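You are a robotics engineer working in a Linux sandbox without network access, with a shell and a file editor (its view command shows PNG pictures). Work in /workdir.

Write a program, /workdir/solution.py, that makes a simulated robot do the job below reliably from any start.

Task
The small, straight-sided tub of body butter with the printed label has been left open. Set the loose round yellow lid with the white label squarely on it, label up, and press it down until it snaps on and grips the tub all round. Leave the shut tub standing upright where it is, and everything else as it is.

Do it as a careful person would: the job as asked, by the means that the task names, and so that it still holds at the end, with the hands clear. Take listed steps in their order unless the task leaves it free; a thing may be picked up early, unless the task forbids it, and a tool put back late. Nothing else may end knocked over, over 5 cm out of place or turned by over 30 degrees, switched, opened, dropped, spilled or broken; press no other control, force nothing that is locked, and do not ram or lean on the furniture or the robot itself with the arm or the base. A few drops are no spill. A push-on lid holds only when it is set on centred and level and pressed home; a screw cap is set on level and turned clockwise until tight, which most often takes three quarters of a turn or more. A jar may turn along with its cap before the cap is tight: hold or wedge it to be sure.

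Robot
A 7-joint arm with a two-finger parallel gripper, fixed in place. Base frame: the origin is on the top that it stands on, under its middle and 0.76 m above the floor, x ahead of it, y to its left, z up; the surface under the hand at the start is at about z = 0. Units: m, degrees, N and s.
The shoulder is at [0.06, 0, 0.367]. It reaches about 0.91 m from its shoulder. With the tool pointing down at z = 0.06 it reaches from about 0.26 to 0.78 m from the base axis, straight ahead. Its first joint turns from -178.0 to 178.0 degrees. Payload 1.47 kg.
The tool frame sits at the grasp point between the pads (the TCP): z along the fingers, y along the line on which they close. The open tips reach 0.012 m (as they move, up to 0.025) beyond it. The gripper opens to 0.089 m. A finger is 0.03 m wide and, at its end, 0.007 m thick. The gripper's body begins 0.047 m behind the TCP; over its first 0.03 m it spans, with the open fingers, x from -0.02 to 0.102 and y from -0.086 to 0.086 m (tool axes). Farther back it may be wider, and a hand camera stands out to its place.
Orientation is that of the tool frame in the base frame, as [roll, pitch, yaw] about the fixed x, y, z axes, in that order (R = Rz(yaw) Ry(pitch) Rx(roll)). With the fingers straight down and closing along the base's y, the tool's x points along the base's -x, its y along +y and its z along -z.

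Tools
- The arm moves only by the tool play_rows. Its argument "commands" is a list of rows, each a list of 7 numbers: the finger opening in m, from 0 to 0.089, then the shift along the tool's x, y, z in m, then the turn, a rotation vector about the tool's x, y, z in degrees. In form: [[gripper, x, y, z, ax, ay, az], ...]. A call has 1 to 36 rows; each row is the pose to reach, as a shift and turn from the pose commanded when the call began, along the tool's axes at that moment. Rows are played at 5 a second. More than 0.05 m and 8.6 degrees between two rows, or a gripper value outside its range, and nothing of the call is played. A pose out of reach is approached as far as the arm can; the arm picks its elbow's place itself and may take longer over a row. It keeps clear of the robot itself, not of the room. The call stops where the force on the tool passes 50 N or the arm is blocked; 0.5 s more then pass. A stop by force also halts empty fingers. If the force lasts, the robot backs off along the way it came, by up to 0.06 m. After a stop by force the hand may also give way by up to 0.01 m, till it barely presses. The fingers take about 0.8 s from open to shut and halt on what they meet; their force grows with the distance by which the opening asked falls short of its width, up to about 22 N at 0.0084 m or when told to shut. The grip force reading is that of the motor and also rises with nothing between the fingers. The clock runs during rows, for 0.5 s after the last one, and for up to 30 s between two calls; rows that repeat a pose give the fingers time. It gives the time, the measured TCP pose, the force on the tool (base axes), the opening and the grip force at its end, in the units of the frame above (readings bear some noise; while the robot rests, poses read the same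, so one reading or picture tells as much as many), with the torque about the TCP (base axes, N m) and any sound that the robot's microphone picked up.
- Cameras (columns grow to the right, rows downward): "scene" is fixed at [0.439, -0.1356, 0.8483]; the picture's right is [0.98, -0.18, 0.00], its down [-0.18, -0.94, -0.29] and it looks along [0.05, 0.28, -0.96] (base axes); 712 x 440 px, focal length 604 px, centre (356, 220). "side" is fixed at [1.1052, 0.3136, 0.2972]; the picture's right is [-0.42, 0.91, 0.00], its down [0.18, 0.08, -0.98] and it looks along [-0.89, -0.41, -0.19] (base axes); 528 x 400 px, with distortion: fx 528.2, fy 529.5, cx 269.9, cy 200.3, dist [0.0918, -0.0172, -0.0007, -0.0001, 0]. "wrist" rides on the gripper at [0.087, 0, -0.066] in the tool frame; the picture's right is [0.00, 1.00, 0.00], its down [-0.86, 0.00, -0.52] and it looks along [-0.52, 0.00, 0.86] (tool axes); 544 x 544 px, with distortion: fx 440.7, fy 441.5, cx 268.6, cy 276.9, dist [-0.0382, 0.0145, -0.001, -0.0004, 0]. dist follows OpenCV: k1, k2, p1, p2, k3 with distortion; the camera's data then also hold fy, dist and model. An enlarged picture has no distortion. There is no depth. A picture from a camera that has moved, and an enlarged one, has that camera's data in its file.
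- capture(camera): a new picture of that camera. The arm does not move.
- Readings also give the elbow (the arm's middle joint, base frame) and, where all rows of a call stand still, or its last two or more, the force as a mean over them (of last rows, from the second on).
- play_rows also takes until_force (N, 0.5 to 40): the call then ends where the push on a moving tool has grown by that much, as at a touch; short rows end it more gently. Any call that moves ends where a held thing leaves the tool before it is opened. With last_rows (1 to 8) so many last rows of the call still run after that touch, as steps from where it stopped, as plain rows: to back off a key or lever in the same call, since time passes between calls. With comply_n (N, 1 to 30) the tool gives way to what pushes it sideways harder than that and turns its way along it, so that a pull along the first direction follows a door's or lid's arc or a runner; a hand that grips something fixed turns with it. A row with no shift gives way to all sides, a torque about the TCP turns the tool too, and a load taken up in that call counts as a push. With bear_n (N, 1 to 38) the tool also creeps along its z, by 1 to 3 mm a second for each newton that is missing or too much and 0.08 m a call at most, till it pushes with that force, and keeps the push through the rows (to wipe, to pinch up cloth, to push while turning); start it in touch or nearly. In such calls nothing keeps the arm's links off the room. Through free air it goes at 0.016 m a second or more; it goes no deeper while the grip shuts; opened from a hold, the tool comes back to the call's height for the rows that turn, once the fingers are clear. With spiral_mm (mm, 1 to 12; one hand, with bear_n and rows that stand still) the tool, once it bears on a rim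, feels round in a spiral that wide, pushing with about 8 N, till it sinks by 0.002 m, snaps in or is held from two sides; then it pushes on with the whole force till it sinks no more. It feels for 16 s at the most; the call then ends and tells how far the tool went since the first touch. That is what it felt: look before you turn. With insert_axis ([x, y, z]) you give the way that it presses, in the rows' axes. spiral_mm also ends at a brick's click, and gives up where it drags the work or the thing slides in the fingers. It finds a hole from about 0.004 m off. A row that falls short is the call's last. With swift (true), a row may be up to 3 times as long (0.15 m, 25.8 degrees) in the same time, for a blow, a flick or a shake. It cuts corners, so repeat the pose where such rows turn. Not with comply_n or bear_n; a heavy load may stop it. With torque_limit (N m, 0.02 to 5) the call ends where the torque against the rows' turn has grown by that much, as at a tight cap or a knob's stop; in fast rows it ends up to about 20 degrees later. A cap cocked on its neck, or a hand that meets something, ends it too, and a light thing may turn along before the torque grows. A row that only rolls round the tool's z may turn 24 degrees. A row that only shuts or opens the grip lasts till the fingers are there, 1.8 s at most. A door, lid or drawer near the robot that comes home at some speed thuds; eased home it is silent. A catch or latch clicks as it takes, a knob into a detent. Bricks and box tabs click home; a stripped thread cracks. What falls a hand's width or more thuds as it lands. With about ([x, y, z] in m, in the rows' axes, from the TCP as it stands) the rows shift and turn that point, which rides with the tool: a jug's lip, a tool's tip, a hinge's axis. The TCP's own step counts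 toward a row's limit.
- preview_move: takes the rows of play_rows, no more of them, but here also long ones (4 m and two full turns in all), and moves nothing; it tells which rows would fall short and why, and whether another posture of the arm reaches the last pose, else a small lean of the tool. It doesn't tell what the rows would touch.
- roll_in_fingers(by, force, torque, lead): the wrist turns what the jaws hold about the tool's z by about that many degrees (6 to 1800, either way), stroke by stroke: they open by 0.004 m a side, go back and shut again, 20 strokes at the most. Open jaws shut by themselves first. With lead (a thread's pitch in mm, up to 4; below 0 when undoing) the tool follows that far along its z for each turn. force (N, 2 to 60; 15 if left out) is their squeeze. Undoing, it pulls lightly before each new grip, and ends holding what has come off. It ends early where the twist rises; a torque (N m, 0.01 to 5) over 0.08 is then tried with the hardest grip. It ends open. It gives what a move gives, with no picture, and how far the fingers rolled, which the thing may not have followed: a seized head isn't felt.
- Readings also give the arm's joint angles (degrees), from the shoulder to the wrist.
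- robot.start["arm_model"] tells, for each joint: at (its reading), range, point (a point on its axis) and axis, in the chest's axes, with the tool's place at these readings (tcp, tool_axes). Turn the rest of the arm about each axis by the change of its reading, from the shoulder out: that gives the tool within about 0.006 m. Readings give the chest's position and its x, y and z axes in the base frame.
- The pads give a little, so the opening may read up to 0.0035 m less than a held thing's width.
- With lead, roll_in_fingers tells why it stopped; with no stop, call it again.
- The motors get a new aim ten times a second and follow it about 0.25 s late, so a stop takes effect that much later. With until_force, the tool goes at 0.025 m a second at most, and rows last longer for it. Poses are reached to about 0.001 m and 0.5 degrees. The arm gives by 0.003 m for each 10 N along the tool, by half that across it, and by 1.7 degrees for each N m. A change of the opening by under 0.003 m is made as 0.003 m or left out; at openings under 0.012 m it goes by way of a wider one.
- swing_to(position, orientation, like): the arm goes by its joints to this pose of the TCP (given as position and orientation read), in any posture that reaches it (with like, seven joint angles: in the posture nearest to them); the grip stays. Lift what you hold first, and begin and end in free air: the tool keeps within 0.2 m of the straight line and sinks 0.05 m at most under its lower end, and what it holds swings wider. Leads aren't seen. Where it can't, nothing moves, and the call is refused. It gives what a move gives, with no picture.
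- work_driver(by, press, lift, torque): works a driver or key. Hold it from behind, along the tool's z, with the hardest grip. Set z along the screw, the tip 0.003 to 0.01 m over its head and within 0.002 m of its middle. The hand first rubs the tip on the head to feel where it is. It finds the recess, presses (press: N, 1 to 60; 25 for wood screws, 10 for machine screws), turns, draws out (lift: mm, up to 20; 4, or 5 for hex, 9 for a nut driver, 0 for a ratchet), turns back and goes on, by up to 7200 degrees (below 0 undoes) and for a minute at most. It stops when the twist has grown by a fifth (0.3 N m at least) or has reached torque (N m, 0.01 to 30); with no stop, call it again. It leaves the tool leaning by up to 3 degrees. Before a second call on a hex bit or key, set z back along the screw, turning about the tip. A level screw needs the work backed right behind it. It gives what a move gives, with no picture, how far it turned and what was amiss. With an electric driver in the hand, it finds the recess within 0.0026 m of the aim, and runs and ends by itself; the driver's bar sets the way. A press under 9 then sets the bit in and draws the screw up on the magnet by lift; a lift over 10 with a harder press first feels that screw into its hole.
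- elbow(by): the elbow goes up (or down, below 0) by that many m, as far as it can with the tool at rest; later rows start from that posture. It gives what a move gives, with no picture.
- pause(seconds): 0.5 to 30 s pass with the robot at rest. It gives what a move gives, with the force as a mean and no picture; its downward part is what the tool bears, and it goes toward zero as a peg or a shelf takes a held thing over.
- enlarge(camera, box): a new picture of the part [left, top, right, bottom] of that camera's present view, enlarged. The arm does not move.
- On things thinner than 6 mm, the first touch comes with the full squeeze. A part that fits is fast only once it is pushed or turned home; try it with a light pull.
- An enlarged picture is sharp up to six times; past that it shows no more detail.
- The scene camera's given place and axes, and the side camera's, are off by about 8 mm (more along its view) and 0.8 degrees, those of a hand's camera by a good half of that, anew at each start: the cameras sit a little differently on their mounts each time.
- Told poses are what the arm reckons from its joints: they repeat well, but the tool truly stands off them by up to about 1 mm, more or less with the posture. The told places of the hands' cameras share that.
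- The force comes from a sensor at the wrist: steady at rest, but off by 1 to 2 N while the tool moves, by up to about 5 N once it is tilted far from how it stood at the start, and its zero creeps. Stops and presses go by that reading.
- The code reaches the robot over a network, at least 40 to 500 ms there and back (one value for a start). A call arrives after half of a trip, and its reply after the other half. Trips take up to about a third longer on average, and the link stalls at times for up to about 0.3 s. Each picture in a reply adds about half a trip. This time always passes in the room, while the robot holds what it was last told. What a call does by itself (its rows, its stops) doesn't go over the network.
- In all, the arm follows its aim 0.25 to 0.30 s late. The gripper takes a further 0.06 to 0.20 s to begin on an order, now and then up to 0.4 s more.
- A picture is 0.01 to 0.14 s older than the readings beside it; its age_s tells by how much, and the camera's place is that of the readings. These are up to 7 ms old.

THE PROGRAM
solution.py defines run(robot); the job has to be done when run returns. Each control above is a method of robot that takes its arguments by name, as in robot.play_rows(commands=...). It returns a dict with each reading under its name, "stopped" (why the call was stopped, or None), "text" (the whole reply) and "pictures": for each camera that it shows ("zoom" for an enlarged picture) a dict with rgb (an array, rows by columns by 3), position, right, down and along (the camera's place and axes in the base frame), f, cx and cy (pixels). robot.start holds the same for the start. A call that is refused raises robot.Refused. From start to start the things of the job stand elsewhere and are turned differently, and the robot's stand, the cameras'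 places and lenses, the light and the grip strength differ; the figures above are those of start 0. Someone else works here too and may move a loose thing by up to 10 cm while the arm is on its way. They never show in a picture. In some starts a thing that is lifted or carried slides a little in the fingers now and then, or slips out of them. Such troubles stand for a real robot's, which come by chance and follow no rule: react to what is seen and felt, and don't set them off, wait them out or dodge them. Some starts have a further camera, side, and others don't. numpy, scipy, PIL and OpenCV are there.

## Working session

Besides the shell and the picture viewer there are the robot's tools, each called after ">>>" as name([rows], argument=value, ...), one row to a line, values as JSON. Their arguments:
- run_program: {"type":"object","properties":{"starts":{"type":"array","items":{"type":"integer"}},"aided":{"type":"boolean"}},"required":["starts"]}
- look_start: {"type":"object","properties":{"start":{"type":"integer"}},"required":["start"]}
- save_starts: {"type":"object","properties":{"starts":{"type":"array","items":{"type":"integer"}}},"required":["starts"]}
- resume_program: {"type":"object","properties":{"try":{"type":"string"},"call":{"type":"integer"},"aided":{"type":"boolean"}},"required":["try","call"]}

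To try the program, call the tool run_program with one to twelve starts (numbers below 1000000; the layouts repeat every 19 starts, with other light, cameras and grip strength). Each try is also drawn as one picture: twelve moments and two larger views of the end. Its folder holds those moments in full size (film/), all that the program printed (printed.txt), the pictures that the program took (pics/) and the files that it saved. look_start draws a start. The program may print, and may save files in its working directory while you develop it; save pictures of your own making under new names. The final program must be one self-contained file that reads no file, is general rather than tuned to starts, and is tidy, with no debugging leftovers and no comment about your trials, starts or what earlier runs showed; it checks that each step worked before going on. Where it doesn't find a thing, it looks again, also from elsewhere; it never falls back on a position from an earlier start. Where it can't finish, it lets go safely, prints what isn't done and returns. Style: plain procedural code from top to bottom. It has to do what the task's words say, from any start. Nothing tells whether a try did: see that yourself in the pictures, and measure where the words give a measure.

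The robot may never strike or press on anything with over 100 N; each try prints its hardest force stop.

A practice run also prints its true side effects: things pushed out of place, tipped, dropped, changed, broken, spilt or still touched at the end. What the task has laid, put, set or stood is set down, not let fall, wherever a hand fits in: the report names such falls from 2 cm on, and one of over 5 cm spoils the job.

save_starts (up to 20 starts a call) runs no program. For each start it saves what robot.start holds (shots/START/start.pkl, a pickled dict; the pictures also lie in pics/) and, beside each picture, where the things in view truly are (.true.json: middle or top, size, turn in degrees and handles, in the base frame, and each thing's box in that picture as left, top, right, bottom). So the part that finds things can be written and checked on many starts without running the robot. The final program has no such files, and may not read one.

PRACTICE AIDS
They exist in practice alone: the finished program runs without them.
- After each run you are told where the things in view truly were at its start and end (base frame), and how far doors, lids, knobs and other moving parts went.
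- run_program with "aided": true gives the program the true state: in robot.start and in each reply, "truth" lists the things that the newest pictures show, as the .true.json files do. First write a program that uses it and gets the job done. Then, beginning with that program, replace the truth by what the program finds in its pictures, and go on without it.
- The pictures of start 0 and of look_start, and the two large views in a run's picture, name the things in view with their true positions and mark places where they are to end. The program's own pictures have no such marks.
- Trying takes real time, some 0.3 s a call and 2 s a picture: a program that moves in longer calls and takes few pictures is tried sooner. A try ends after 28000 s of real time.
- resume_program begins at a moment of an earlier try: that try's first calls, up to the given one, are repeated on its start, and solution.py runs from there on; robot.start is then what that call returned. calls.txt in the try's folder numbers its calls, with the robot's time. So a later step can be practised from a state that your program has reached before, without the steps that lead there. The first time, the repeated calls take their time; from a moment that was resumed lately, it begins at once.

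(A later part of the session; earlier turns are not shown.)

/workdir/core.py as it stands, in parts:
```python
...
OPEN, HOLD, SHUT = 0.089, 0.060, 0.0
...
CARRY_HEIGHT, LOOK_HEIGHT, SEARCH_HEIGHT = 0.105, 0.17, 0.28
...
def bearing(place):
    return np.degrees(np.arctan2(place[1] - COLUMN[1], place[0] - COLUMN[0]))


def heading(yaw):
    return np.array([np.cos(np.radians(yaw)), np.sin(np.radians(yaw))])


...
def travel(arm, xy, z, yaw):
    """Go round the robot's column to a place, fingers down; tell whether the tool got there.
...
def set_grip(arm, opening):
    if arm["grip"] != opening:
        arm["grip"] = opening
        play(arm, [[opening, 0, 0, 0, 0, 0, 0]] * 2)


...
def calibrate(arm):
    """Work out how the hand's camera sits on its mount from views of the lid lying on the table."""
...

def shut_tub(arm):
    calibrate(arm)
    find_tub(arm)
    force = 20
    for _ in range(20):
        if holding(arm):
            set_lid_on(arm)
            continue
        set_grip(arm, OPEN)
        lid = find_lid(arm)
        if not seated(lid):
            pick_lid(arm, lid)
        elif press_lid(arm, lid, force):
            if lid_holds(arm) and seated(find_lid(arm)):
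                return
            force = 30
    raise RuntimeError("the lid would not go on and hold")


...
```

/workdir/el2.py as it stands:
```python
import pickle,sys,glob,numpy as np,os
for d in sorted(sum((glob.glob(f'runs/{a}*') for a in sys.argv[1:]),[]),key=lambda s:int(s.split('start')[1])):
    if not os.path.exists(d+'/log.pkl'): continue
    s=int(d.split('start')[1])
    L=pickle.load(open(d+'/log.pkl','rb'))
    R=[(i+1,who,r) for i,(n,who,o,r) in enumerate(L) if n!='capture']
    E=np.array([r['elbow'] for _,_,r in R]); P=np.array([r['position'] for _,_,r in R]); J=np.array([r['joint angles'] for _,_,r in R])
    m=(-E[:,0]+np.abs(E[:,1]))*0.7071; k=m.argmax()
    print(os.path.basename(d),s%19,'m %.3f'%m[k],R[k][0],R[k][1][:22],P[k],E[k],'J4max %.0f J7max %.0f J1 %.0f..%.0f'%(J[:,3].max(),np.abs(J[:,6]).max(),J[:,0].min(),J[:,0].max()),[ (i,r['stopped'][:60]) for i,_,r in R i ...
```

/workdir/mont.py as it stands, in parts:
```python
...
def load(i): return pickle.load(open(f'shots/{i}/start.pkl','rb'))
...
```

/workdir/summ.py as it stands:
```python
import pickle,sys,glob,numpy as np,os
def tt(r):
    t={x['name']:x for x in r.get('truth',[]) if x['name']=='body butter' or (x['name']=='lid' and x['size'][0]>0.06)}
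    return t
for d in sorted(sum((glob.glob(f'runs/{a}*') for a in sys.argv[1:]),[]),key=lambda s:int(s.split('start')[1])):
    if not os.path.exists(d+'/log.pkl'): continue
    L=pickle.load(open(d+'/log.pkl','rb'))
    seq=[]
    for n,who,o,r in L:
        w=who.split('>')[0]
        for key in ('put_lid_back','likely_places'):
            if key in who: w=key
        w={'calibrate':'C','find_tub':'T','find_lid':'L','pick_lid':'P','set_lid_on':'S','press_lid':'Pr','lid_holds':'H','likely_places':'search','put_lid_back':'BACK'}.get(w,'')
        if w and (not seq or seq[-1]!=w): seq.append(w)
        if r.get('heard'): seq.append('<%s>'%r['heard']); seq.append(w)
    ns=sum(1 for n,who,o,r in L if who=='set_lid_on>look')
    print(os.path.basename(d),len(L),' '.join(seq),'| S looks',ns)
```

```bash
cd /workdir && python el2.py 018; python summ.py 018; cat > jt.py <<'E'
import pickle,sys
L=pickle.load(open(f'runs/{sys.argv[1]}/log.pkl','rb'))
for i,(n,who,o,r) in enumerate(L):
    if n!='capture' and int(sys.argv[2])<=i+1<=int(sys.argv[3]): print(i+1,who[-24:],r['position'],r['orientation'][2],r['elbow'],[round(j) for j in r['joint angles']],(r.get('stopped') or '')[:40])
E
python jt.py 018_start102 1 70
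```

```text
018_start17 17 m -0.003 13 find_tub>travel>go [0.3347 0.1677 0.1694] [0.037  0.033  0.6619] J4max 170 J7max 93 J1 -34..40 []
018_start18 18 m 0.025 49 find_lid>travel>go [0.3541 0.1261 0.1703] [ 0.121  -0.157   0.6131] J4max 168 J7max 128 J1 19..158 [(25, 'stopped in row 5: the held thing left the tool; the commande')]
018_start26 7 m 0.015 41 find_lid>travel>go [0.3658 0.0958 0.1699] [0.037  0.058  0.6582] J4max 174 J7max 107 J1 -30..53 []
018_start102 7 m -0.004 14 find_tub>travel>go [0.378  0.0364 0.1701] [ 0.0619 -0.0561  0.6589] J4max 175 J7max 93 J1 -16..72 []
018_start104 9 m 0.003 40 find_lid>travel>go [0.3686 0.0861 0.1694] [0.044  0.0482 0.6599] J4max 172 J7max 99 J1 -33..52 []
018_start110 15 m 0.046 26 pick_lid>rise_to>go [0.2329 0.1623 0.105 ] [0.0828 0.1481 0.6251] J4max 175 J7max 127 J1 -18..100 []
018_start17 60 C T L P S L Pr <snap> Pr H L | S looks 3
018_start18 72 C T L P S L P S L Pr <snap> Pr H L | S looks 3
018_start26 64 C T L P S L Pr <snap> Pr H L | S looks 3
018_start102 63 C T L P S L Pr <snap> Pr H L | S looks 3
018_start104 63 C T L P S L Pr <snap> Pr H L | S looks 3
018_start110 63 C T L P S L Pr <snap> Pr H L | S looks 3
1 brate>find_lid>travel>go [0.3749, 0.1781, 0.2334] 117.4 [0.073, -0.047, 0.6609] [66, -16, -36, 147, -12, 47, -78] 
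2 brate>find_lid>travel>go [0.2439, 0.2609, 0.1706] 54.9 [0.066, -0.011, 0.6642] [65, -11, -11, 159, -4, 33, 3] 
4 calibrate>travel>go [0.2334, 0.2326, 0.1297] 97.9 [0.077, 0.0031, 0.664] [68, -8, -17, 165, -6, 22, -41] 
6 calibrate>travel>go [0.2331, 0.2324, 0.1295] 8.6 [0.072, 0.0072, 0.6639] [61, -8, -8, 166, -3, 22, 47] 
8 calibrate>travel>go [0.2513, 0.2562, 0.15] 53.5 [0.0761, 0.008, 0.6641] [65, -7, -12, 160, -3, 28, 2] 
10 calibrate>travel>go [0.2328, 0.2327, 0.0857] 53.0 [0.1, 0.0629, 0.655] [65, 4, -11, 165, 4, 10, -2] 
12 nd_tub>travel>rise_to>go [0.2331, 0.2327, 0.1047] 53.0 [0.089, 0.037, 0.6609] [65, -1, -12, 166, -1, 15, 2] 
13 find_tub>travel>go [0.3243, 0.1527, 0.1379] 80.3 [0.083, -0.008, 0.664] [55, -8, -26, 162, -8, 25, -44] 
14 find_tub>travel>go [0.378, 0.0364, 0.1701] 107.7 [0.0619, -0.0561, 0.6589] [50, -15, -46, 158, -20, 34, -87] 
16 find_lid>travel>go [0.3371, 0.1601, 0.17] 80.9 [0.07, -0.028, 0.6628] [56, -12, -27, 159, -11, 33, -43] 
17 find_lid>travel>go [0.2514, 0.2571, 0.1697] 53.2 [0.0642, -0.0089, 0.6649] [62, -11, -9, 159, -3, 32, 3] 
20 d>straddle_lid>travel>go [0.2336, 0.2329, 0.0906] 98.2 [0.0978, 0.057, 0.6569] [65, 3, -11, 165, 3, 12, -47] 
22 pick_lid>straddle_lid>go [0.2344, 0.2346, 0.0335] 98.2 [0.1411, 0.1263, 0.6238] [57, 20, 1, 161, 19, -1, -59] 
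23 pick_lid>straddle_lid>go [0.2337, 0.2333, 0.0195] 98.7 [0.154, 0.1379, 0.614] [55, 24, 3, 160, 19, -5, -59] 
25 pick_lid>set_grip [0.2337, 0.2332, 0.0196] 98.7 [0.154, 0.1379, 0.614] [55, 24, 3, 161, 19, -5, -59] 
26 pick_lid>rise_to>go [0.2339, 0.2326, 0.1043] 98.7 [0.0898, 0.038, 0.6611] [72, -1, -19, 166, -2, 15, -44] 
27 id_on>find_tub>travel>go [0.2912, 0.135, 0.1045] 103.2 [0.0941, 0.003, 0.6631] [59, -5, -32, 169, -9, 15, -67] 
28 id_on>find_tub>travel>go [0.3043, 0.0321, 0.1047] 107.8 [0.0748, -0.0341, 0.6621] [41, -10, -42, 173, -25, 15, -84] 
31 set_lid_on>go [0.2904, 0.0746, 0.1034] 107.8 [0.0779, -0.0259, 0.6631] [46, -10, -36, 174, -22, 14, -75] 
33 set_lid_on>go [0.2892, 0.0789, 0.0768] 107.8 [0.1201, 0.021, 0.6582] [44, 2, -30, 171, -41, 8, -53] 
34 set_lid_on>go [0.289, 0.0793, 0.0689] 107.8 [0.132, 0.033, 0.6539] [44, 6, -31, 170, -43, 5, -51] 
35 set_lid_on>go [0.2905, 0.0744, 0.069] 107.8 [0.1329, 0.032, 0.6543] [44, 6, -31, 170, -44, 5, -52] 
36 set_lid_on>go [0.2912, 0.0721, 0.0646] 107.7 [0.1421, 0.0193, 0.653] [15, 6, -2, 173, -18, 0, -78] 
38 set_lid_on>set_grip [0.2912, 0.0721, 0.0646] 107.7 [0.1421, 0.0193, 0.653] [15, 6, -2, 173, -18, 0, -78] 
39 nd_lid>travel>rise_to>go [0.292, 0.0723, 0.1051] 107.8 [0.0638, 0.009, 0.665] [11, -9, 8, 175, 4, 14, -93] 
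40 find_lid>travel>go [0.3658, 0.0943, 0.1699] 17.5 [0.0471, 0.0241, 0.6631] [-6, -12, 25, 159, 10, 32, -7] 
42 press_lid>set_grip [0.3656, 0.0943, 0.1697] 17.6 [0.0471, 0.0241, 0.6631] [-6, -12, 25, 159, 10, 32, -7] 
43 press_lid>go [0.2908, 0.073, 0.0951] 17.5 [0.0799, 0.021, 0.6629] [-4, -6, 25, 174, 14, 12, -10] 
44 press_lid>go [0.2915, 0.073, 0.0831] 17.5 [0.105, 0.0181, 0.6612] [-7, -1, 26, 174, 7, 7, -5] 
46 press_lid>sink_to>go [0.2918, 0.0733, 0.0772] 17.5 [0.1189, 0.013, 0.6589] [-8, 2, 24, 173, -3, 5, 1] stopped in row 12: the force on the tool
47 press_lid>go [0.29, 0.0716, 0.0996] 17.5 [0.0701, 0.0231, 0.6639] [-4, -8, 27, 174, 17, 13, -12] 
48 press_lid>set_grip [0.29, 0.0716, 0.0995] 17.5 [0.0701, 0.0231, 0.6639] [-4, -8, 27, 174, 17, 13, -12] 
50 s>straddle_lid>travel>go [0.2921, 0.0732, 0.0937] 17.5 [0.0831, 0.0219, 0.6629] [-6, -5, 28, 174, 13, 10, -8] 
52 id_holds>straddle_lid>go [0.2921, 0.0727, 0.077] 17.4 [0.12, 0.011, 0.658] [-12, 2, 26, 173, -10, 5, 7] 
53 id_holds>straddle_lid>go [0.2918, 0.0724, 0.0632] 17.4 [0.152, 0.0048, 0.65] [0, 8, 6, 171, -40, 2, 28] 
55 lid_holds>upward_force [0.2917, 0.0724, 0.0632] 17.4 [0.152, 0.0048, 0.65] [0, 8, 6, 171, -40, 2, 28] 
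56 lid_holds>set_grip [0.2917, 0.0724, 0.0633] 17.4 [0.152, 0.0048, 0.65] [0, 8, 6, 171, -40, 2, 28] 
57 lid_holds>go [0.2914, 0.0723, 0.0668] 17.4 [0.1439, 0.0041, 0.653] [-4, 6, 11, 172, -35, 2, 25] 
58 lid_holds>upward_force [0.2915, 0.0723, 0.0668] 17.4 [0.1439, 0.0041, 0.653] [-4, 6, 11, 172, -35, 2, 25] 
59 lid_holds>sink_to>go [0.2919, 0.0725, 0.0631] 17.4 [0.152, 0.0051, 0.65] [0, 8, 6, 171, -40, 2, 28] stopped in row 9: the force on the tool 
60 lid_holds>set_grip [0.2919, 0.0725, 0.063] 17.4 [0.152, 0.0051, 0.65] [0, 8, 6, 171, -40, 2, 28] 
61 nd_lid>travel>rise_to>go [0.2916, 0.0722, 0.1048] 17.4 [0.0571, 0.0332, 0.663] [-12, -10, 37, 174, 23, 15, -15] 
62 find_lid>travel>go [0.3659, 0.0952, 0.1703] 17.4 [0.044, 0.0369, 0.6619] [-16, -13, 36, 158, 14, 33, -10] 
```

```bash
cd /workdir && grep -l -i "short" runs/01[3478]*/trace.txt; grep -h -i "short" runs/01[3478]*/trace.txt | cut -c1-300 | head; python el2.py 013 014 | cut -c1-150; python jt.py 017_start109 1 70
```

```text
013_start9 9 m 0.151 2 calibrate>find_lid>tra [0.3346 0.1678 0.2023] [-0.0601  0.1541  0.5919] J4max 179 J7max 76 J1 -68..26 []
013_start10 10 m -0.060 13 find_tub>travel>go [0.4118 0.0574 0.1704] [ 0.091  -0.0059  0.663 ] J4max 152 J7max 65 J1 17..39 []
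013_start11 11 m 0.083 13 find_tub>travel>go [0.339  0.0976 0.1707] [-0.011  0.107  0.635] J4max 164 J7max 67 J1 -137..-26 []
013_start12 12 m -0.107 1 calibrate>find_lid>tra [ 0.5525 -0.104   0.2131] [ 0.1811 -0.0299  0.637 ] J4max 118 J7max 78 J1 -23..20 [(25, 'stopped in r
013_start13 13 m -0.051 1 calibrate>find_lid>tra [0.4129 0.2515 0.2311] [0.106  0.0332 0.659 ] J4max 133 J7max 56 J1 12..45 []
013_start14 14 m 0.043 1 calibrate>find_lid>tra [0.499  0.0069 0.2399] [0.13   0.1911 0.5839] J4max 128 J7max 71 J1 49..85 []
013_start15 15 m 0.060 15 find_lid>travel>go [0.2322 0.1651 0.1702] [-0.0652 -0.019   0.6361] J4max 175 J7max 124 J1 -7..100 []
013_start16 16 m -0.059 1 calibrate>find_lid>tra [0.4444 0.1739 0.2282] [0.1031 0.02   0.6609] J4max 136 J7max 65 J1 1..23 []
014_start16 16 m -0.059 1 calibrate>find_lid>tra [0.444  0.1738 0.2283] [0.1031 0.02   0.6609] J4max 136 J7max 65 J1 1..22 []
014_start17 17 m 0.096 13 find_tub>travel>go [0.2641 0.0845 0.1693] [-0.098   0.038   0.6159] J4max 177 J7max 76 J1 -34..0 []
014_start18 18 m 0.107 13 find_tub>travel>go [0.2536 0.089  0.1692] [-0.05   -0.1012  0.624 ] J4max 178 J7max 60 J1 19..65 [(24, 'stopped in row 6: th
014_start19 0 m -0.064 1 calibrate>find_lid>tra [ 0.4607 -0.1609  0.234 ] [ 0.11   -0.0199  0.6601] J4max 133 J7max 70 J1 -33..-4 []
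014_start20 1 m -0.057 1 calibrate>find_lid>tra [0.4547 0.056  0.223 ] [ 0.091 -0.011  0.663] J4max 141 J7max 78 J1 22..42 []
014_start21 2 m -0.062 1 calibrate>find_lid>tra [0.5005 0.0347 0.2233] [ 0.1331 -0.045   0.6519] J4max 131 J7max 74 J1 113..156 [(24, 'stopped in row 
014_start22 3 m -0.083 1 calibrate>find_lid>tra [0.5462 0.0828 0.2125] [ 0.1938 -0.0769  0.6211] J4max 131 J7max 62 J1 -47..-1 []
014_start23 4 m -0.047 13 find_tub>travel>go [0.3891 0.108  0.1698] [0.0787 0.0119 0.6641] J4max 155 J7max 79 J1 -8..12 []
014_start24 5 m -0.052 1 calibrate>find_lid>tra [ 0.4637 -0.0463  0.2481] [0.0841 0.0099 0.6641] J4max 137 J7max 79 J1 -30..-3 []
014_start25 6 m -0.068 1 calibrate>find_lid>tra [ 0.5144 -0.1364  0.2225] [ 0.1449 -0.049   0.648 ] J4max 127 J7max 79 J1 -48..-1 []
014_start26 7 m 0.174 38 find_lid>travel>go [0.2878 0.0741 0.1705] [-0.0941  0.1518  0.571 ] J4max 181 J7max 110 J1 14..150 []
014_start27 8 m -0.025 1 calibrate>find_lid>tra [0.3777 0.1777 0.2511] [ 0.0383 -0.003   0.664 ] J4max 154 J7max 64 J1 1..24 []
1 brate>find_lid>travel>go [0.4971, 0.0725, 0.2316] 91.1 [0.1331, -0.0352, 0.654] [115, -10, -105, 131, -13, 48, -72] 
2 brate>find_lid>travel>go [0.5424, 0.0193, 0.1703] 1.9 [0.1938, -0.0671, 0.624] [139, -22, -136, 124, -23, 42, 17] 
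4 calibrate>travel>go [0.5549, 0.0158, 0.13] 46.8 [0.225, -0.099, 0.5939] [138, -32, -135, 121, -36, 41, -20] 
6 calibrate>travel>go [0.555, 0.0158, 0.1302] -43.2 [0.2239, -0.07, 0.6061] [147, -28, -145, 122, -27, 38, 64] 
8 calibrate>travel>go [0.5541, 0.0159, 0.1501] 1.7 [0.2121, -0.0879, 0.607] [138, -28, -134, 122, -31, 42, 22] 
10 calibrate>travel>go [0.5549, 0.0157, 0.0843] 1.6 [0.248, -0.0979, 0.576] [144, -37, -143, 120, -39, 35, 27] 
12 nd_tub>travel>rise_to>go [0.5549, 0.0157, 0.1054] 1.6 [0.237, -0.0971, 0.5859] [142, -34, -140, 121, -37, 38, 26] 
13 find_tub>travel>go [0.5102, 0.3133, 0.1691] 31.3 [0.2838, -0.008, 0.5629] [167, -42, -124, 106, -43, 56, 31] 
15 find_lid>travel>go [0.5546, 0.0153, 0.1704] 1.8 [0.203, -0.111, 0.603] [128, -31, -124, 120, -36, 47, 25] 
18 d>straddle_lid>travel>go [0.5506, 0.0207, 0.0902] 1.9 [0.243, -0.1201, 0.569] [137, -40, -134, 120, -46, 39, 32] 
20 pick_lid>straddle_lid>go [0.5507, 0.02, 0.0338] 1.9 [0.2711, -0.122, 0.538] [142, -47, -142, 118, -53, 34, 36] 
21 pick_lid>straddle_lid>go [0.5507, 0.0196, 0.0191] 2.4 [0.2779, -0.123, 0.5281] [144, -49, -143, 117, -55, 33, 37] 
23 pick_lid>set_grip [0.5507, 0.0196, 0.0192] 2.4 [0.2779, -0.123, 0.5281] [143, -49, -143, 117, -55, 33, 37] 
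24 pick_lid>rise_to>go [0.5506, 0.0199, 0.1043] 2.4 [0.2352, -0.119, 0.5761] [135, -38, -132, 121, -44, 40, 30] 
25 id_on>find_tub>travel>go [0.5193, 0.3114, 0.1058] 30.9 [0.3119, -0.0089, 0.5248] [168, -52, -127, 105, -52, 52, 36] 
28 set_lid_on>go [0.5573, 0.3346, 0.1025] 30.9 [0.3308, 0.009, 0.4901] [173, -59, -126, 92, -55, 59, 34] 
30 set_lid_on>go [0.5622, 0.3383, 0.0764] 30.9 [0.3481, 0.0211, 0.4411] [175, -70, -121, 81, -59, 70, 32] 
31 set_lid_on>go [0.562, 0.3382, 0.0675] 30.9 [0.3491, 0.0219, 0.4362] [176, -71, -121, 80, -60, 70, 32] 
32 set_lid_on>go [0.5583, 0.3351, 0.0684] 30.9 [0.3479, 0.019, 0.438] [175, -71, -121, 81, -60, 70, 32] 
33 set_lid_on>go [0.5558, 0.3344, 0.0643] 30.9 [0.3463, -0.002, 0.45] [171, -68, -121, 90, -65, 61, 37] 
35 set_lid_on>set_grip [0.5558, 0.3345, 0.0643] 30.9 [0.3463, -0.002, 0.45] [171, -68, -121, 90, -65, 61, 37] 
36 nd_lid>travel>rise_to>go [0.5553, 0.3342, 0.1042] 30.9 [0.3389, -0.008, 0.469] [169, -65, -118, 92, -63, 64, 37] 
37 find_lid>travel>go [0.5558, 0.3337, 0.1704] 30.9 [0.3269, -0.016, 0.4971] [166, -60, -113, 92, -58, 69, 35] 
39 press_lid>set_grip [0.5559, 0.3337, 0.1702] 30.9 [0.3269, -0.016, 0.4971] [166, -60, -113, 92, -58, 69, 35] 
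40 press_lid>go [0.5557, 0.3342, 0.0944] 30.9 [0.3409, -0.008, 0.4639] [169, -66, -119, 91, -64, 64, 37] 
41 press_lid>go [0.5559, 0.3347, 0.0829] 30.9 [0.343, -0.006, 0.4579] [170, -67, -120, 91, -65, 63, 37] 
43 press_lid>sink_to>go [0.5572, 0.3353, 0.0778] 30.9 [0.3448, -0.0042, 0.454] [170, -68, -120, 90, -65, 62, 37] stopped in row 24: the force on the tool
44 press_lid>go [0.5543, 0.333, 0.1195] 30.9 [0.337, -0.013, 0.4749] [168, -64, -116, 92, -62, 66, 37] 
45 press_lid>set_grip [0.5543, 0.3329, 0.1191] 30.9 [0.337, -0.013, 0.4749] [168, -64, -116, 92, -62, 66, 37] 
47 s>straddle_lid>travel>go [0.5568, 0.3356, 0.0934] 30.9 [0.3419, -0.0069, 0.461] [169, -66, -118, 91, -64, 64, 37] 
49 id_holds>straddle_lid>go [0.5565, 0.3359, 0.0777] 30.9 [0.3449, -0.0059, 0.453] [170, -68, -119, 91, -65, 62, 37] 
50 id_holds>straddle_lid>go [0.5573, 0.3354, 0.0627] 30.9 [0.347, -0.0031, 0.4452] [170, -69, -121, 90, -66, 62, 38] 
52 lid_holds>upward_force [0.5573, 0.3355, 0.0627] 30.9 [0.347, -0.0031, 0.4452] [170, -69, -121, 90, -66, 62, 38] 
53 lid_holds>set_grip [0.5573, 0.3355, 0.063] 30.9 [0.347, -0.0031, 0.4452] [170, -69, -121, 90, -66, 62, 38] 
54 lid_holds>go [0.5576, 0.335, 0.0665] 30.9 [0.3469, -0.0039, 0.447] [170, -69, -120, 90, -66, 62, 38] 
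55 lid_holds>upward_force [0.5575, 0.3351, 0.0664] 30.9 [0.3469, -0.0039, 0.447] [170, -69, -120, 90, -66, 62, 38] 
56 lid_holds>sink_to>go [0.5571, 0.336, 0.0629] 30.9 [0.3469, -0.0029, 0.445] [170, -69, -121, 90, -66, 62, 38] 
57 lid_holds>set_grip [0.5576, 0.3354, 0.0619] 30.9 [0.3469, -0.0029, 0.445] [170, -70, -121, 90, -67, 62, 38] 
58 nd_lid>travel>rise_to>go [0.5569, 0.335, 0.1051] 30.9 [0.3411, -0.0101, 0.4659] [168, -66, -117, 91, -64, 65, 37] 
59 find_lid>travel>go [0.5573, 0.3362, 0.17] 30.9 [0.3291, -0.0139, 0.4942] [167, -61, -112, 91, -59, 70, 35] 
```

```bash
cd /workdir && cat > solution.py <<'E'
def run(robot):
    s=robot.start
    print(s['joint angles'],s['elbow'])
    for k in range(2):
        try:
            r=robot.elbow(by=0.2)
            print(r['time'],r['position'],r['joint angles'],r['elbow'],r['stopped'],r['text'][:150].replace('\n',' | '))
        except robot.Refused as e: print('refused',e)
E
```

```text
(no output)
```

>>> run_program(starts=[9,14,2,7], aided=true)

```text
start 9: the program ran to its end; ended at 3 s after 2 calls; force stops 0; side effects: none; picture: runs/019_start9/film.png
truly, at the start (base frame, m): body butter middle [0.31, 0.071, 0.025], turned 98.0 degrees; sponge middle [0.424, -0.17, 0.013]; highlighter middle [0.288, -0.139, 0.008], turned -43.0 degrees; highlighter middle [0.266, -0.125, 0.008], turned -48.0 degrees; highlighter middle [0.243, -0.11, 0.008], turned -53.0 degrees; green highlighter cap middle [0.257, -0.172, 0.007], turned -43.0 degrees; pink highlighter cap middle [0.231, -0.155, 0.007], turned -48.0 degrees; yellow highlighter cap middle [0.207, -0.137, 0.007], turned -53.0 degrees; face cloth middle [0.603, -0.326, 0.003], its own corners [[0.777, -0.321, 0.007],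 [0.613, -0.16, 0.003], [0.445, -0.326, 0.004], [0.61, -0.487, 0.003]], 100% lying open; small white dish middle [0.271, -0.323, 0.015], turned 135.0 degrees; white earphone case lid middle [0.124, -0.194, 0.021], turned to -0.0 degrees (shut 0.0, open 115.0); white earphone case middle [0.124, -0.194, 0.007], turned 160.0 degrees
truly, at the end (base frame, m): body butter middle [0.31, 0.071, 0.025], turned 98.0 degrees; sponge middle [0.424, -0.17, 0.013]; highlighter middle [0.288, -0.139, 0.008], turned -43.0 degrees; highlighter middle [0.266, -0.125, 0.008], turned -48.0 degrees; highlighter middle [0.243, -0.11, 0.008], turned -53.0 degrees; green highlighter cap middle [0.257, -0.172, 0.007], turned -43.0 degrees; pink highlighter cap middle [0.231, -0.155, 0.007], turned -48.0 degrees; yellow highlighter cap middle [0.207, -0.137, 0.007], turned -53.0 degrees; face cloth middle [0.603, -0.326, 0.003], its own corners [[0.777, -0.321, 0.007], [0.613, -0.16, 0.003], [0.445, -0.326, 0.004], [0.61, -0.487, 0.003]], 100% lying open; small white dish middle [0.271, -0.323, 0.015], turned 135.0 degrees; white earphone case lid middle [0.124, -0.194, 0.021], turned to -0.0 degrees (shut 0.0, open 115.0); white earphone case middle [0.124, -0.194, 0.007], turned 160.0 degrees
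truly, parts that move: white earphone case lid turns from 0 (shut) to 115 (open) degrees: -0 at the start, -0 to -0 on the way, -0 at the end
[-98.9, -54.2, 75.2, 131.9, 53.8, 76.4, 128.9] [0.1461, 0.2189, 0.5491]
2.2 [0.458, -0.0681, 0.2663] [-24.4, -8.3, 14.4, 136.3, 2.6, 51.8, 168.2] [0.073, 0.009, 0.664] None time: 2.2 | position: [0.458, -0.0681, 0.2663] | orientation: [180.0, -0.1, -179.9] | force: [-0.1, 0.0, 0.0] | ft_torque: [0.0, -0.01, 0.0] | opening: 0.0888 | g
3.1 [0.458, -0.0681, 0.2666] [-24.5, -8.3, 14.5, 136.3, 2.7, 51.8, 168.1] [0.073, 0.009, 0.664] None time: 3.1 | position: [0.458, -0.0681, 0.2666] | orientation: [180.0, 0.0, -179.9] | force: [0.0, 0.0, -0.1] | ft_torque: [0.0, 0.0, 0.0] | opening: 0.0888 | gras

start 14: the program ran to its end; ended at 3 s after 2 calls; force stops 0; side effects: none; picture: runs/019_start14/film.png
truly, at the start (base frame, m): body butter middle [0.557, 0.335, 0.025], turned -28.0 degrees; lid middle [0.55, 0.02, 0.005], turned 0.0 degrees; highlighter middle [0.3, 0.256, 0.008], turned 172.0 degrees; highlighter middle [0.274, 0.25, 0.008], turned 177.0 degrees; highlighter middle [0.248, 0.244, 0.008], turned -178.0 degrees
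truly, at the end (base frame, m): body butter middle [0.557, 0.335, 0.025], turned -28.0 degrees; lid middle [0.55, 0.02, 0.005], turned 0.0 degrees; highlighter middle [0.3, 0.256, 0.008], turned 172.0 degrees; highlighter middle [0.274, 0.25, 0.008], turned 177.0 degrees; highlighter middle [0.248, 0.244, 0.008], turned -178.0 degrees
[88.6, 61.2, -111.4, 127.2, 54.7, 87.9, 136.4] [0.1151, 0.2459, 0.525]
2.0 [0.4627, 0.0032, 0.3102] [136.7, 15.6, -138.9, 131.9, 11.7, 60.5, 170.8] [0.054, 0.053, 0.6601] None time: 2.0 | position: [0.4627, 0.0032, 0.3102] | orientation: [180.0, -0.1, -179.9] | force: [-0.4, -0.5, -0.1] | ft_torque: [0.08, -0.05, 0.01] | opening: 0.08
3.2 [0.4627, 0.0032, 0.3102] [136.5, 15.6, -138.8, 131.9, 11.8, 60.5, 170.7] [0.054, 0.053, 0.6601] None time: 3.2 | position: [0.4627, 0.0032, 0.3102] | orientation: [180.0, 0.0, -179.9] | force: [-0.3, -0.4, 0.0] | ft_torque: [0.06, -0.03, 0.0] | opening: 0.0888 |

start 2: the program ran to its end; ended at 2 s after 2 calls; force stops 0; side effects: none; picture: runs/019_start2/film.png
truly, at the start (base frame, m): body butter middle [0.612, 0.077, 0.025], turned 112.0 degrees; lid middle [0.55, -0.03, 0.005], turned 0.0 degrees; highlighter middle [0.3, 0.206, 0.008], turned 172.0 degrees; highlighter middle [0.274, 0.2, 0.008], turned 177.0 degrees; highlighter middle [0.248, 0.194, 0.008], turned -178.0 degrees; yellow highlighter cap middle [0.307, 0.251, 0.007], turned 172.0 degrees; pink highlighter cap middle [0.277, 0.246, 0.007], turned 177.0 degrees; green highlighter cap middle [0.247, 0.24, 0.007], turned -178.0 degrees; sponge middle [0.13, 0.12, 0.013]
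truly, at the end (base frame, m): body butter middle [0.612, 0.077, 0.025], turned 112.0 degrees; lid middle [0.55, -0.03, 0.005], turned 0.0 degrees; highlighter middle [0.3, 0.206, 0.008], turned 172.0 degrees; highlighter middle [0.274, 0.2, 0.008], turned 177.0 degrees; highlighter middle [0.248, 0.194, 0.008], turned -178.0 degrees; yellow highlighter cap middle [0.307, 0.251, 0.007], turned 172.0 degrees; pink highlighter cap middle [0.277, 0.246, 0.007], turned 177.0 degrees; green highlighter cap middle [0.247, 0.24, 0.007], turned -178.0 degrees; sponge middle [0.13, 0.12, 0.013]
[77.3, -36.1, -71.6, 132.8, -38.0, 65.7, -152.5] [0.0731, -0.1661, 0.6141]
1.3 [0.4618, -0.0187, 0.2803] [48.6, -14.7, -49.1, 134.9, -13.5, 55.6, -171.8] [0.0629, -0.0571, 0.659] None time: 1.3 | position: [0.4618, -0.0187, 0.2803] | orientation: [-179.9, -0.1, 179.9] | force: [0.0, 0.0, -0.1] | ft_torque: [0.0, 0.0, 0.0] | opening: 0.0888 | gr
2.2 [0.4618, -0.0188, 0.2807] [48.7, -14.8, -49.2, 134.9, -13.6, 55.7, -171.8] [0.0621, -0.0571, 0.659] None time: 2.2 | position: [0.4618, -0.0188, 0.2807] | orientation: [-179.9, -0.1, 179.9] | force: [0.0, -0.1, -0.1] | ft_torque: [0.02, 0.0, 0.0] | opening: 0.0888 |

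start 7: the program ran to its end; ended at 2 s after 2 calls; force stops 0; side effects: none; picture: runs/019_start7/film.png
truly, at the start (base frame, m): body butter middle [0.291, 0.074, 0.025], turned -58.0 degrees; lid middle [0.233, 0.233, 0.005], turned 135.0 degrees; black lipstick middle [-0.165, 0.352, 0.01], turned 59.0 degrees
truly, at the end (base frame, m): body butter middle [0.291, 0.074, 0.025], turned -58.0 degrees; lid middle [0.233, 0.233, 0.005], turned 135.0 degrees; black lipstick middle [-0.165, 0.352, 0.01], turned 59.0 degrees
[64.4, -7.0, 6.7, 134.9, 1.0, 52.1, -109.6] [0.0607, 0.017, 0.6641]
0.9 [0.1922, 0.3887, 0.2683] [64.4, -7.0, 6.7, 134.9, 1.1, 52.1, -109.6] [0.0607, 0.017, 0.6641] None time: 0.9 | position: [0.1922, 0.3887, 0.2683] | orientation: [180.0, 0.0, -180.0] | force: [0.1, 0.0, -0.1] | ft_torque: [-0.01, 0.01, -0.01] | opening: 0.0888
1.8 [0.1922, 0.3887, 0.2683] [64.4, -7.0, 6.7, 134.9, 1.1, 52.1, -109.6] [0.0607, 0.017, 0.6641] None time: 1.8 | position: [0.1922, 0.3887, 0.2683] | orientation: [180.0, 0.0, -180.0] | force: [0.2, 0.0, 0.1] | ft_torque: [0.0, 0.02, 0.0] | opening: 0.0888 | gras
```

```bash
cd /workdir && python - <<'E'
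s=open('core.py').read()
def rep(a,b):
    global s
    assert s.count(a)==1,(a,s.count(a))
    s=s.replace(a,b)
rep('''def shut_tub(arm):
    calibrate(arm)
''','''def shut_tub(arm):
    arm["reading"] = arm["robot"].elbow(by=0.2)
    calibrate(arm)
''')
open('core.py','w').write(s)
E
cat > exp3.py <<'E'

# ---- experiment: let the lid fall near the tub once
_set=set_lid_on
_CASES={0:(0.008,180),1:(0.016,150),2:(0.024,200),3:(0.031,180),4:(0.038,120),5:(0.045,180),6:(0.054,240),8:(0.035,270)}
_TUBS={0:(0.633,0.113),1:(0.613,0.069),2:(0.612,0.077),3:(0.468,0.277),4:(0.43,0.126),5:(0.569,0.156),6:(0.59,0.264),8:(0.457,0.115)}
def set_lid_on(arm):
    if arm.get('dropped'): return _set(arm)
    arm['dropped']=True
    k=min(_TUBS,key=lambda k:np.hypot(*(arm['tub']-_TUBS[k])))
    d,a=_CASES[k]
    p=arm['tub']+d*heading(bearing(arm['tub'])+a)
    travel(arm,p,CARRY_HEIGHT,bearing(arm['tub']))
    set_grip(arm,OPEN)
    print('dropped at',d,a)
E
cat core.py exp3.py devtail.py > solution.py; python -c "import solution"
```

```text
(no output)
```

>>> run_program(starts=[0,1,2,3,4,5,6,8], aided=true)

```text
start 0: the program crashed; ended at 0 s after 0 calls; force stops 0; side effects: none; picture: runs/020_start0/film.png
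truly, at the start (base frame, m): body butter middle [0.632, 0.113, 0.025], turned -90.0 degrees; lid middle [0.55, -0.03, 0.005], turned 0.0 degrees; highlighter middle [0.3, 0.206, 0.008], turned 172.0 degrees; highlighter middle [0.274, 0.2, 0.008], turned 177.0 degrees; yellow highlighter cap middle [0.307, 0.251, 0.007], turned 172.0 degrees; highlighter middle [0.248, 0.194, 0.008], turned -178.0 degrees; pink highlighter cap middle [0.277, 0.246, 0.007], turned 177.0 degrees; green highlighter cap middle [0.247, 0.24, 0.007], turned -178.0 degrees; white earphone case lid middle [0.325, 0.35, 0.021], turned to -0.0 degrees (shut 0.0, open 115.0); white earphone case middle [0.325, 0.35, 0.007], turned 25.0 degrees; crusted cream lip oil cap middle [0.765, 0.259, 0.008], turned 171.0 degrees; crusted white lip tint cap middle [0.784, 0.261, 0.006], turned 172.0 degrees; crusted cream lip oil middle [0.769, 0.283, 0.008], turned 171.0 degrees; long red black-cap lip gloss cap middle [0.808, 0.265, 0.008], turned 173.0 degrees; sponge middle [0.13, 0.12, 0.013]; crusted white lip tint middle [0.788, 0.287, 0.006], turned 172.0 degrees
truly, at the end (base frame, m): body butter middle [0.632, 0.113, 0.025], turned -90.0 degrees; lid middle [0.55, -0.03, 0.005], turned 0.0 degrees; highlighter middle [0.3, 0.206, 0.008], turned 172.0 degrees; highlighter middle [0.274, 0.2, 0.008], turned 177.0 degrees; yellow highlighter cap middle [0.307, 0.251, 0.007], turned 172.0 degrees; highlighter middle [0.248, 0.194, 0.008], turned -178.0 degrees; pink highlighter cap middle [0.277, 0.246, 0.007], turned 177.0 degrees; green highlighter cap middle [0.247, 0.24, 0.007], turned -178.0 degrees; white earphone case lid middle [0.325, 0.35, 0.021], turned to -0.0 degrees (shut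 0.0, open 115.0); white earphone case middle [0.325, 0.35, 0.007], turned 25.0 degrees; crusted cream lip oil cap middle [0.765, 0.259, 0.008], turned 171.0 degrees; crusted white lip tint cap middle [0.784, 0.261, 0.006], turned 172.0 degrees; crusted cream lip oil middle [0.769, 0.283, 0.008], turned 171.0 degrees; long red black-cap lip gloss cap middle [0.808, 0.265, 0.008], turned 173.0 degrees; sponge middle [0.13, 0.12, 0.013]; crusted white lip tint middle [0.788, 0.287, 0.006], turned 172.0 degrees
truly, parts that move: white earphone case lid turns from 0 (shut) to 115 (open) degrees: -0 at the start, -0 to -0 on the way, -0 at the end
Traceback (most recent call last):
  File "solution.py", line 651, in run
    try: _run(_wrap(robot))
         ~~~~^^^^^^^^^^^^^^
  File "solution.py", line 590, in run
    shut_tub(arm)
    ~~~~~~~~^^^^^
  File "solution.py", line 565, in shut_tub
    arm["reading"] = arm["robot"].elbow(by=0.2)
                     ^^^^^^^^^^^^^^^^^^
AttributeError: 'types.SimpleNamespace' object has no attribute 'elbow'

start 1: the program crashed; ended at 0 s after 0 calls; force stops 0; side effects: none; picture: runs/020_start1/film.png
truly, at the start (base frame, m): body butter middle [0.613, 0.069, 0.025], turned -148.0 degrees; lid middle [0.55, -0.03, 0.005], turned 0.0 degrees
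truly, at the end (base frame, m): body butter middle [0.613, 0.069, 0.025], turned -148.0 degrees; lid middle [0.55, -0.03, 0.005], turned 0.0 degrees
Traceback (most recent call last):
  File "solution.py", line 651, in run
    try: _run(_wrap(robot))
         ~~~~^^^^^^^^^^^^^^
  File "solution.py", line 590, in run
    shut_tub(arm)
    ~~~~~~~~^^^^^
  File "solution.py", line 565, in shut_tub
    arm["reading"] = arm["robot"].elbow(by=0.2)
                     ^^^^^^^^^^^^^^^^^^
AttributeError: 'types.SimpleNamespace' object has no attribute 'elbow'

start 2: the program crashed; ended at 0 s after 0 calls; force stops 0; side effects: none; picture: runs/020_start2/film.png
truly, at the start (base frame, m): body butter middle [0.612, 0.077, 0.025], turned 112.0 degrees; lid middle [0.55, -0.03, 0.005], turned 0.0 degrees; highlighter middle [0.3, 0.206, 0.008], turned 172.0 degrees; highlighter middle [0.274, 0.2, 0.008], turned 177.0 degrees; highlighter middle [0.248, 0.194, 0.008], turned -178.0 degrees; yellow highlighter cap middle [0.307, 0.251, 0.007], turned 172.0 degrees; pink highlighter cap middle [0.277, 0.246, 0.007], turned 177.0 degrees; green highlighter cap middle [0.247, 0.24, 0.007], turned -178.0 degrees; sponge middle [0.13, 0.12, 0.013]
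truly, at the end (base frame, m): body butter middle [0.612, 0.077, 0.025], turned 112.0 degrees; lid middle [0.55, -0.03, 0.005], turned 0.0 degrees; highlighter middle [0.3, 0.206, 0.008], turned 172.0 degrees; highlighter middle [0.274, 0.2, 0.008], turned 177.0 degrees; highlighter middle [0.248, 0.194, 0.008], turned -178.0 degrees; yellow highlighter cap middle [0.307, 0.251, 0.007], turned 172.0 degrees; pink highlighter cap middle [0.277, 0.246, 0.007], turned 177.0 degrees; green highlighter cap middle [0.247, 0.24, 0.007], turned -178.0 degrees; sponge middle [0.13, 0.12, 0.013]
Traceback (most recent call last):
  File "solution.py", line 651, in run
    try: _run(_wrap(robot))
         ~~~~^^^^^^^^^^^^^^
  File "solution.py", line 590, in run
    shut_tub(arm)
    ~~~~~~~~^^^^^
  File "solution.py", line 565, in shut_tub
    arm["reading"] = arm["robot"].elbow(by=0.2)
                     ^^^^^^^^^^^^^^^^^^
AttributeError: 'types.SimpleNamespace' object has no attribute 'elbow'

start 3: the program crashed; ended at 0 s after 0 calls; force stops 0; side effects: none; picture: runs/020_start3/film.png
truly, at the start (base frame, m): body butter middle [0.469, 0.278, 0.025], turned 43.0 degrees; lid middle [0.55, 0.02, 0.005], turned 0.0 degrees
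truly, at the end (base frame, m): body butter middle [0.469, 0.278, 0.025], turned 43.0 degrees; lid middle [0.55, 0.02, 0.005], turned 0.0 degrees
Traceback (most recent call last):
  File "solution.py", line 651, in run
    try: _run(_wrap(robot))
         ~~~~^^^^^^^^^^^^^^
  File "solution.py", line 590, in run
    shut_tub(arm)
    ~~~~~~~~^^^^^
  File "solution.py", line 565, in shut_tub
    arm["reading"] = arm["robot"].elbow(by=0.2)
                     ^^^^^^^^^^^^^^^^^^
AttributeError: 'types.SimpleNamespace' object has no attribute 'elbow'

start 4: the program crashed; ended at 0 s after 0 calls; force stops 0; side effects: none; picture: runs/020_start4/film.png
truly, at the start (base frame, m): body butter middle [0.428, 0.126, 0.025], turned 68.0 degrees; highlighter middle [0.3, 0.256, 0.008], turned 172.0 degrees; yellow highlighter cap middle [0.307, 0.301, 0.007], turned 172.0 degrees; lid middle [0.55, 0.02, 0.005], turned 0.0 degrees; highlighter middle [0.274, 0.25, 0.008], turned 177.0 degrees; pink highlighter cap middle [0.277, 0.296, 0.007], turned 177.0 degrees; white earphone case lid middle [0.325, 0.4, 0.021], turned to -0.0 degrees (shut 0.0, open 115.0); highlighter middle [0.248, 0.244, 0.008], turned -178.0 degrees; white earphone case middle [0.325, 0.4, 0.007], turned 25.0 degrees; green highlighter cap middle [0.247, 0.29, 0.007], turned -178.0 degrees; crusted cream lip oil cap middle [0.765, 0.309, 0.008], turned 171.0 degrees; crusted white lip tint cap middle [0.784, 0.311, 0.006], turned 172.0 degrees; crusted cream lip oil middle [0.769, 0.333, 0.008], turned 171.0 degrees; yellow duck figure middle [0.317, 0.488, 0.028], turned 30.0 degrees; panda figure middle [0.413, 0.539, 0.039], turned 0.0 degrees; crusted white lip tint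 middle [0.788, 0.337, 0.006], turned 172.0 degrees
truly, at the end (base frame, m): body butter middle [0.428, 0.126, 0.025], turned 68.0 degrees; highlighter middle [0.3, 0.256, 0.008], turned 172.0 degrees; yellow highlighter cap middle [0.307, 0.301, 0.007], turned 172.0 degrees; lid middle [0.55, 0.02, 0.005], turned 0.0 degrees; highlighter middle [0.274, 0.25, 0.008], turned 177.0 degrees; pink highlighter cap middle [0.277, 0.296, 0.007], turned 177.0 degrees; white earphone case lid middle [0.325, 0.4, 0.021], turned to -0.0 degrees (shut 0.0, open 115.0); highlighter middle [0.248, 0.244, 0.008], turned -178.0 degrees; white earphone case middle [0.325, 0.4, 0.007], turned 25.0 degrees; green highlighter cap middle [0.247, 0.29, 0.007], turned -178.0 degrees; crusted cream lip oil cap middle [0.765, 0.309, 0.008], turned 171.0 degrees; crusted white lip tint cap middle [0.784, 0.311, 0.006], turned 172.0 degrees; crusted cream lip oil middle [0.769, 0.333, 0.008], turned 171.0 degrees; yellow duck figure middle [0.317, 0.488, 0.028], turned 30.0 degrees; panda figure middle [0.413, 0.539, 0.039], turned 0.0 degrees; crusted white lip tint middle [0.788, 0.337, 0.006], turned 172.0 degrees
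truly, parts that move: white earphone case lid turns from 0 (shut) to 115 (open) degrees: -0 at the start, -0 to -0 on the way, -0 at the end
Traceback (most recent call last):
  File "solution.py", line 651, in run
    try: _run(_wrap(robot))
         ~~~~^^^^^^^^^^^^^^
  File "solution.py", line 590, in run
    shut_tub(arm)
    ~~~~~~~~^^^^^
  File "solution.py", line 565, in shut_tub
    arm["reading"] = arm["robot"].elbow(by=0.2)
                     ^^^^^^^^^^^^^^^^^^
AttributeError: 'types.SimpleNamespace' object has no attribute 'elbow'

start 5: the program crashed; ended at 0 s after 0 calls; force stops 0; side effects: none; picture: runs/020_start5/film.png
truly, at the start (base frame, m): body butter middle [0.569, 0.156, 0.025], turned -166.0 degrees; highlighter middle [0.25, 0.256, 0.008], turned 172.0 degrees; highlighter middle [0.224, 0.25, 0.008], turned 177.0 degrees; highlighter middle [0.198, 0.244, 0.008], turned -178.0 degrees; yellow highlighter cap middle [0.257, 0.301, 0.007], turned 172.0 degrees; lid middle [0.5, 0.02, 0.005], turned 0.0 degrees; pink highlighter cap middle [0.227, 0.296, 0.007], turned 177.0 degrees; green highlighter cap middle [0.197, 0.29, 0.007], turned -178.0 degrees; white earphone case lid middle [0.275, 0.4, 0.021], turned to -0.0 degrees (shut 0.0, open 115.0); sponge middle [0.08, 0.17, 0.013]; white earphone case middle [0.275, 0.4, 0.007], turned 25.0 degrees; small white dish middle [0.121, 0.33, 0.015], turned 0.0 degrees
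truly, at the end (base frame, m): body butter middle [0.569, 0.156, 0.025], turned -166.0 degrees; highlighter middle [0.25, 0.256, 0.008], turned 172.0 degrees; highlighter middle [0.224, 0.25, 0.008], turned 177.0 degrees; highlighter middle [0.198, 0.244, 0.008], turned -178.0 degrees; yellow highlighter cap middle [0.257, 0.301, 0.007], turned 172.0 degrees; lid middle [0.5, 0.02, 0.005], turned 0.0 degrees; pink highlighter cap middle [0.227, 0.296, 0.007], turned 177.0 degrees; green highlighter cap middle [0.197, 0.29, 0.007], turned -178.0 degrees; white earphone case lid middle [0.275, 0.4, 0.021], turned to -0.0 degrees (shut 0.0, open 115.0); sponge middle [0.08, 0.17, 0.013]; white earphone case middle [0.275, 0.4, 0.007], turned 25.0 degrees; small white dish middle [0.121, 0.33, 0.015], turned 0.0 degrees
truly, parts that move: white earphone case lid turns from 0 (shut) to 115 (open) degrees: -0 at the start, -0 to -0 on the way, -0 at the end
Traceback (most recent call last):
  File "solution.py", line 651, in run
    try: _run(_wrap(robot))
         ~~~~^^^^^^^^^^^^^^
  File "solution.py", line 590, in run
    shut_tub(arm)
    ~~~~~~~~^^^^^
  File "solution.py", line 565, in shut_tub
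    arm["reading"] = arm["robot"].elbow(by=0.2)
                     ^^^^^^^^^^^^^^^^^^
AttributeError: 'types.SimpleNamespace' object has no attribute 'elbow'

start 6: the program crashed; ended at 0 s after 0 calls; force stops 0; side effects: none; picture: runs/020_start6/film.png
truly, at the start (base frame, m): body butter middle [0.59, 0.264, 0.025], turned 145.0 degrees; lid middle [0.55, -0.03, 0.005], turned 0.0 degrees; highlighter middle [0.3, 0.206, 0.008], turned 172.0 degrees; yellow highlighter cap middle [0.307, 0.251, 0.007], turned 172.0 degrees; highlighter middle [0.274, 0.2, 0.008], turned 177.0 degrees; pink highlighter cap middle [0.277, 0.246, 0.007], turned 177.0 degrees; highlighter middle [0.248, 0.194, 0.008], turned -178.0 degrees; white earphone case lid middle [0.325, 0.35, 0.021], turned to -0.0 degrees (shut 0.0, open 115.0); green highlighter cap middle [0.247, 0.24, 0.007], turned -178.0 degrees; crusted cream lip oil cap middle [0.765, 0.259, 0.008], turned 171.0 degrees; white earphone case middle [0.325, 0.35, 0.007], turned 25.0 degrees; crusted white lip tint cap middle [0.784, 0.261, 0.006], turned 172.0 degrees; crusted cream lip oil middle [0.769, 0.283, 0.008], turned 171.0 degrees; long red black-cap lip gloss cap middle [0.808, 0.265, 0.008], turned 173.0 degrees; crusted white lip tint middle [0.788, 0.287, 0.006], turned 172.0 degrees; short pink black-cap lip gloss cap middle [0.822, 0.248, 0.008], turned 173.0 degrees
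truly, at the end (base frame, m): body butter middle [0.59, 0.264, 0.025], turned 145.0 degrees; lid middle [0.55, -0.03, 0.005], turned 0.0 degrees; highlighter middle [0.3, 0.206, 0.008], turned 172.0 degrees; yellow highlighter cap middle [0.307, 0.251, 0.007], turned 172.0 degrees; highlighter middle [0.274, 0.2, 0.008], turned 177.0 degrees; pink highlighter cap middle [0.277, 0.246, 0.007], turned 177.0 degrees; highlighter middle [0.248, 0.194, 0.008], turned -178.0 degrees; white earphone case lid middle [0.325, 0.35, 0.021], turned to -0.0 degrees (shut 0.0, open 115.0); green highlighter cap middle [0.247, 0.24, 0.007], turned -178.0 degrees; crusted cream lip oil cap middle [0.765, 0.259, 0.008], turned 171.0 degrees; white earphone case middle [0.325, 0.35, 0.007], turned 25.0 degrees; crusted white lip tint cap middle [0.784, 0.261, 0.006], turned 172.0 degrees; crusted cream lip oil middle [0.769, 0.283, 0.008], turned 171.0 degrees; long red black-cap lip gloss cap middle [0.808, 0.265, 0.008], turned 173.0 degrees; crusted white lip tint middle [0.788, 0.287, 0.006], turned 172.0 degrees; short pink black-cap lip gloss cap middle [0.822, 0.248, 0.008], turned 173.0 degrees
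truly, parts that move: white earphone case lid turns from 0 (shut) to 115 (open) degrees: -0 at the start, -0 to -0 on the way, -0 at the end
Traceback (most recent call last):
  File "solution.py", line 651, in run
    try: _run(_wrap(robot))
         ~~~~^^^^^^^^^^^^^^
  File "solution.py", line 590, in run
    shut_tub(arm)
    ~~~~~~~~^^^^^
  File "solution.py", line 565, in shut_tub
    arm["reading"] = arm["robot"].elbow(by=0.2)
                     ^^^^^^^^^^^^^^^^^^
AttributeError: 'types.SimpleNamespace' object has no attribute 'elbow'

start 8: the program crashed; ended at 0 s after 0 calls; force stops 0; side effects: none; picture: runs/020_start8/film.png
truly, at the start (base frame, m): body butter middle [0.457, 0.115, 0.025], turned 44.0 degrees; yellow highlighter cap middle [0.257, 0.301, 0.007], turned 172.0 degrees; highlighter middle [0.25, 0.256, 0.008], turned 172.0 degrees; pink highlighter cap middle [0.227, 0.296, 0.007], turned 177.0 degrees; highlighter middle [0.224, 0.25, 0.008], turned 177.0 degrees; green highlighter cap middle [0.197, 0.29, 0.007], turned -178.0 degrees; highlighter middle [0.198, 0.244, 0.008], turned -178.0 degrees; white earphone case lid middle [0.275, 0.4, 0.021], turned to -0.0 degrees (shut 0.0, open 115.0); white earphone case middle [0.275, 0.4, 0.007], turned 25.0 degrees; glue bottle cap middle [0.193, 0.538, 0.164], turned 20.0 degrees; yellow duck figure middle [0.267, 0.488, 0.028], turned 30.0 degrees; glue bottle middle [0.193, 0.538, 0.125], turned 20.0 degrees; sponge middle [0.08, 0.17, 0.013]; cream pot lid middle [0.193, 0.538, 0.075], turned 0.0 degrees; lilac pill case lid middle [0.272, 0.548, 0.062], turned to -0.0 degrees (shut 0.0, open 115.0); small white dish middle [0.08, 0.381, 0.015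], turned 0.0 degrees
truly, at the end (base frame, m): body butter middle [0.457, 0.115, 0.025], turned 44.0 degrees; yellow highlighter cap middle [0.257, 0.301, 0.007], turned 172.0 degrees; highlighter middle [0.25, 0.256, 0.008], turned 172.0 degrees; pink highlighter cap middle [0.227, 0.296, 0.007], turned 177.0 degrees; highlighter middle [0.224, 0.25, 0.008], turned 177.0 degrees; green highlighter cap middle [0.197, 0.29, 0.007], turned -178.0 degrees; highlighter middle [0.198, 0.244, 0.008], turned -178.0 degrees; white earphone case lid middle [0.275, 0.4, 0.021], turned to -0.0 degrees (shut 0.0, open 115.0); white earphone case middle [0.275, 0.4, 0.007], turned 25.0 degrees; glue bottle cap middle [0.193, 0.538, 0.164], turned 20.0 degrees; yellow duck figure middle [0.267, 0.488, 0.028], turned 30.0 degrees; glue bottle middle [0.193, 0.538, 0.125], turned 20.0 degrees; sponge middle [0.08, 0.17, 0.013]; cream pot lid middle [0.193, 0.538, 0.075], turned 0.0 degrees; lilac pill case lid middle [0.272, 0.548, 0.062], turned to -0.0 degrees (shut 0.0, open 115.0); small white dish middle [0.08, 0.381, 0.015], turned 0.0 degrees
truly, parts that move: white earphone case lid turns from 0 (shut) to 115 (open) degrees: -0 at the start, -0 to -0 on the way, -0 at the end; lilac pill case lid turns from 0 (shut) to 115 (open) degrees: -0 at the start, -0 to -0 on the way, -0 at the end
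Traceback (most recent call last):
  File "solution.py", line 651, in run
    try: _run(_wrap(robot))
         ~~~~^^^^^^^^^^^^^^
  File "solution.py", line 590, in run
    shut_tub(arm)
    ~~~~~~~~^^^^^
  File "solution.py", line 565, in shut_tub
    arm["reading"] = arm["robot"].elbow(by=0.2)
                     ^^^^^^^^^^^^^^^^^^
AttributeError: 'types.SimpleNamespace' object has no attribute 'elbow'
```

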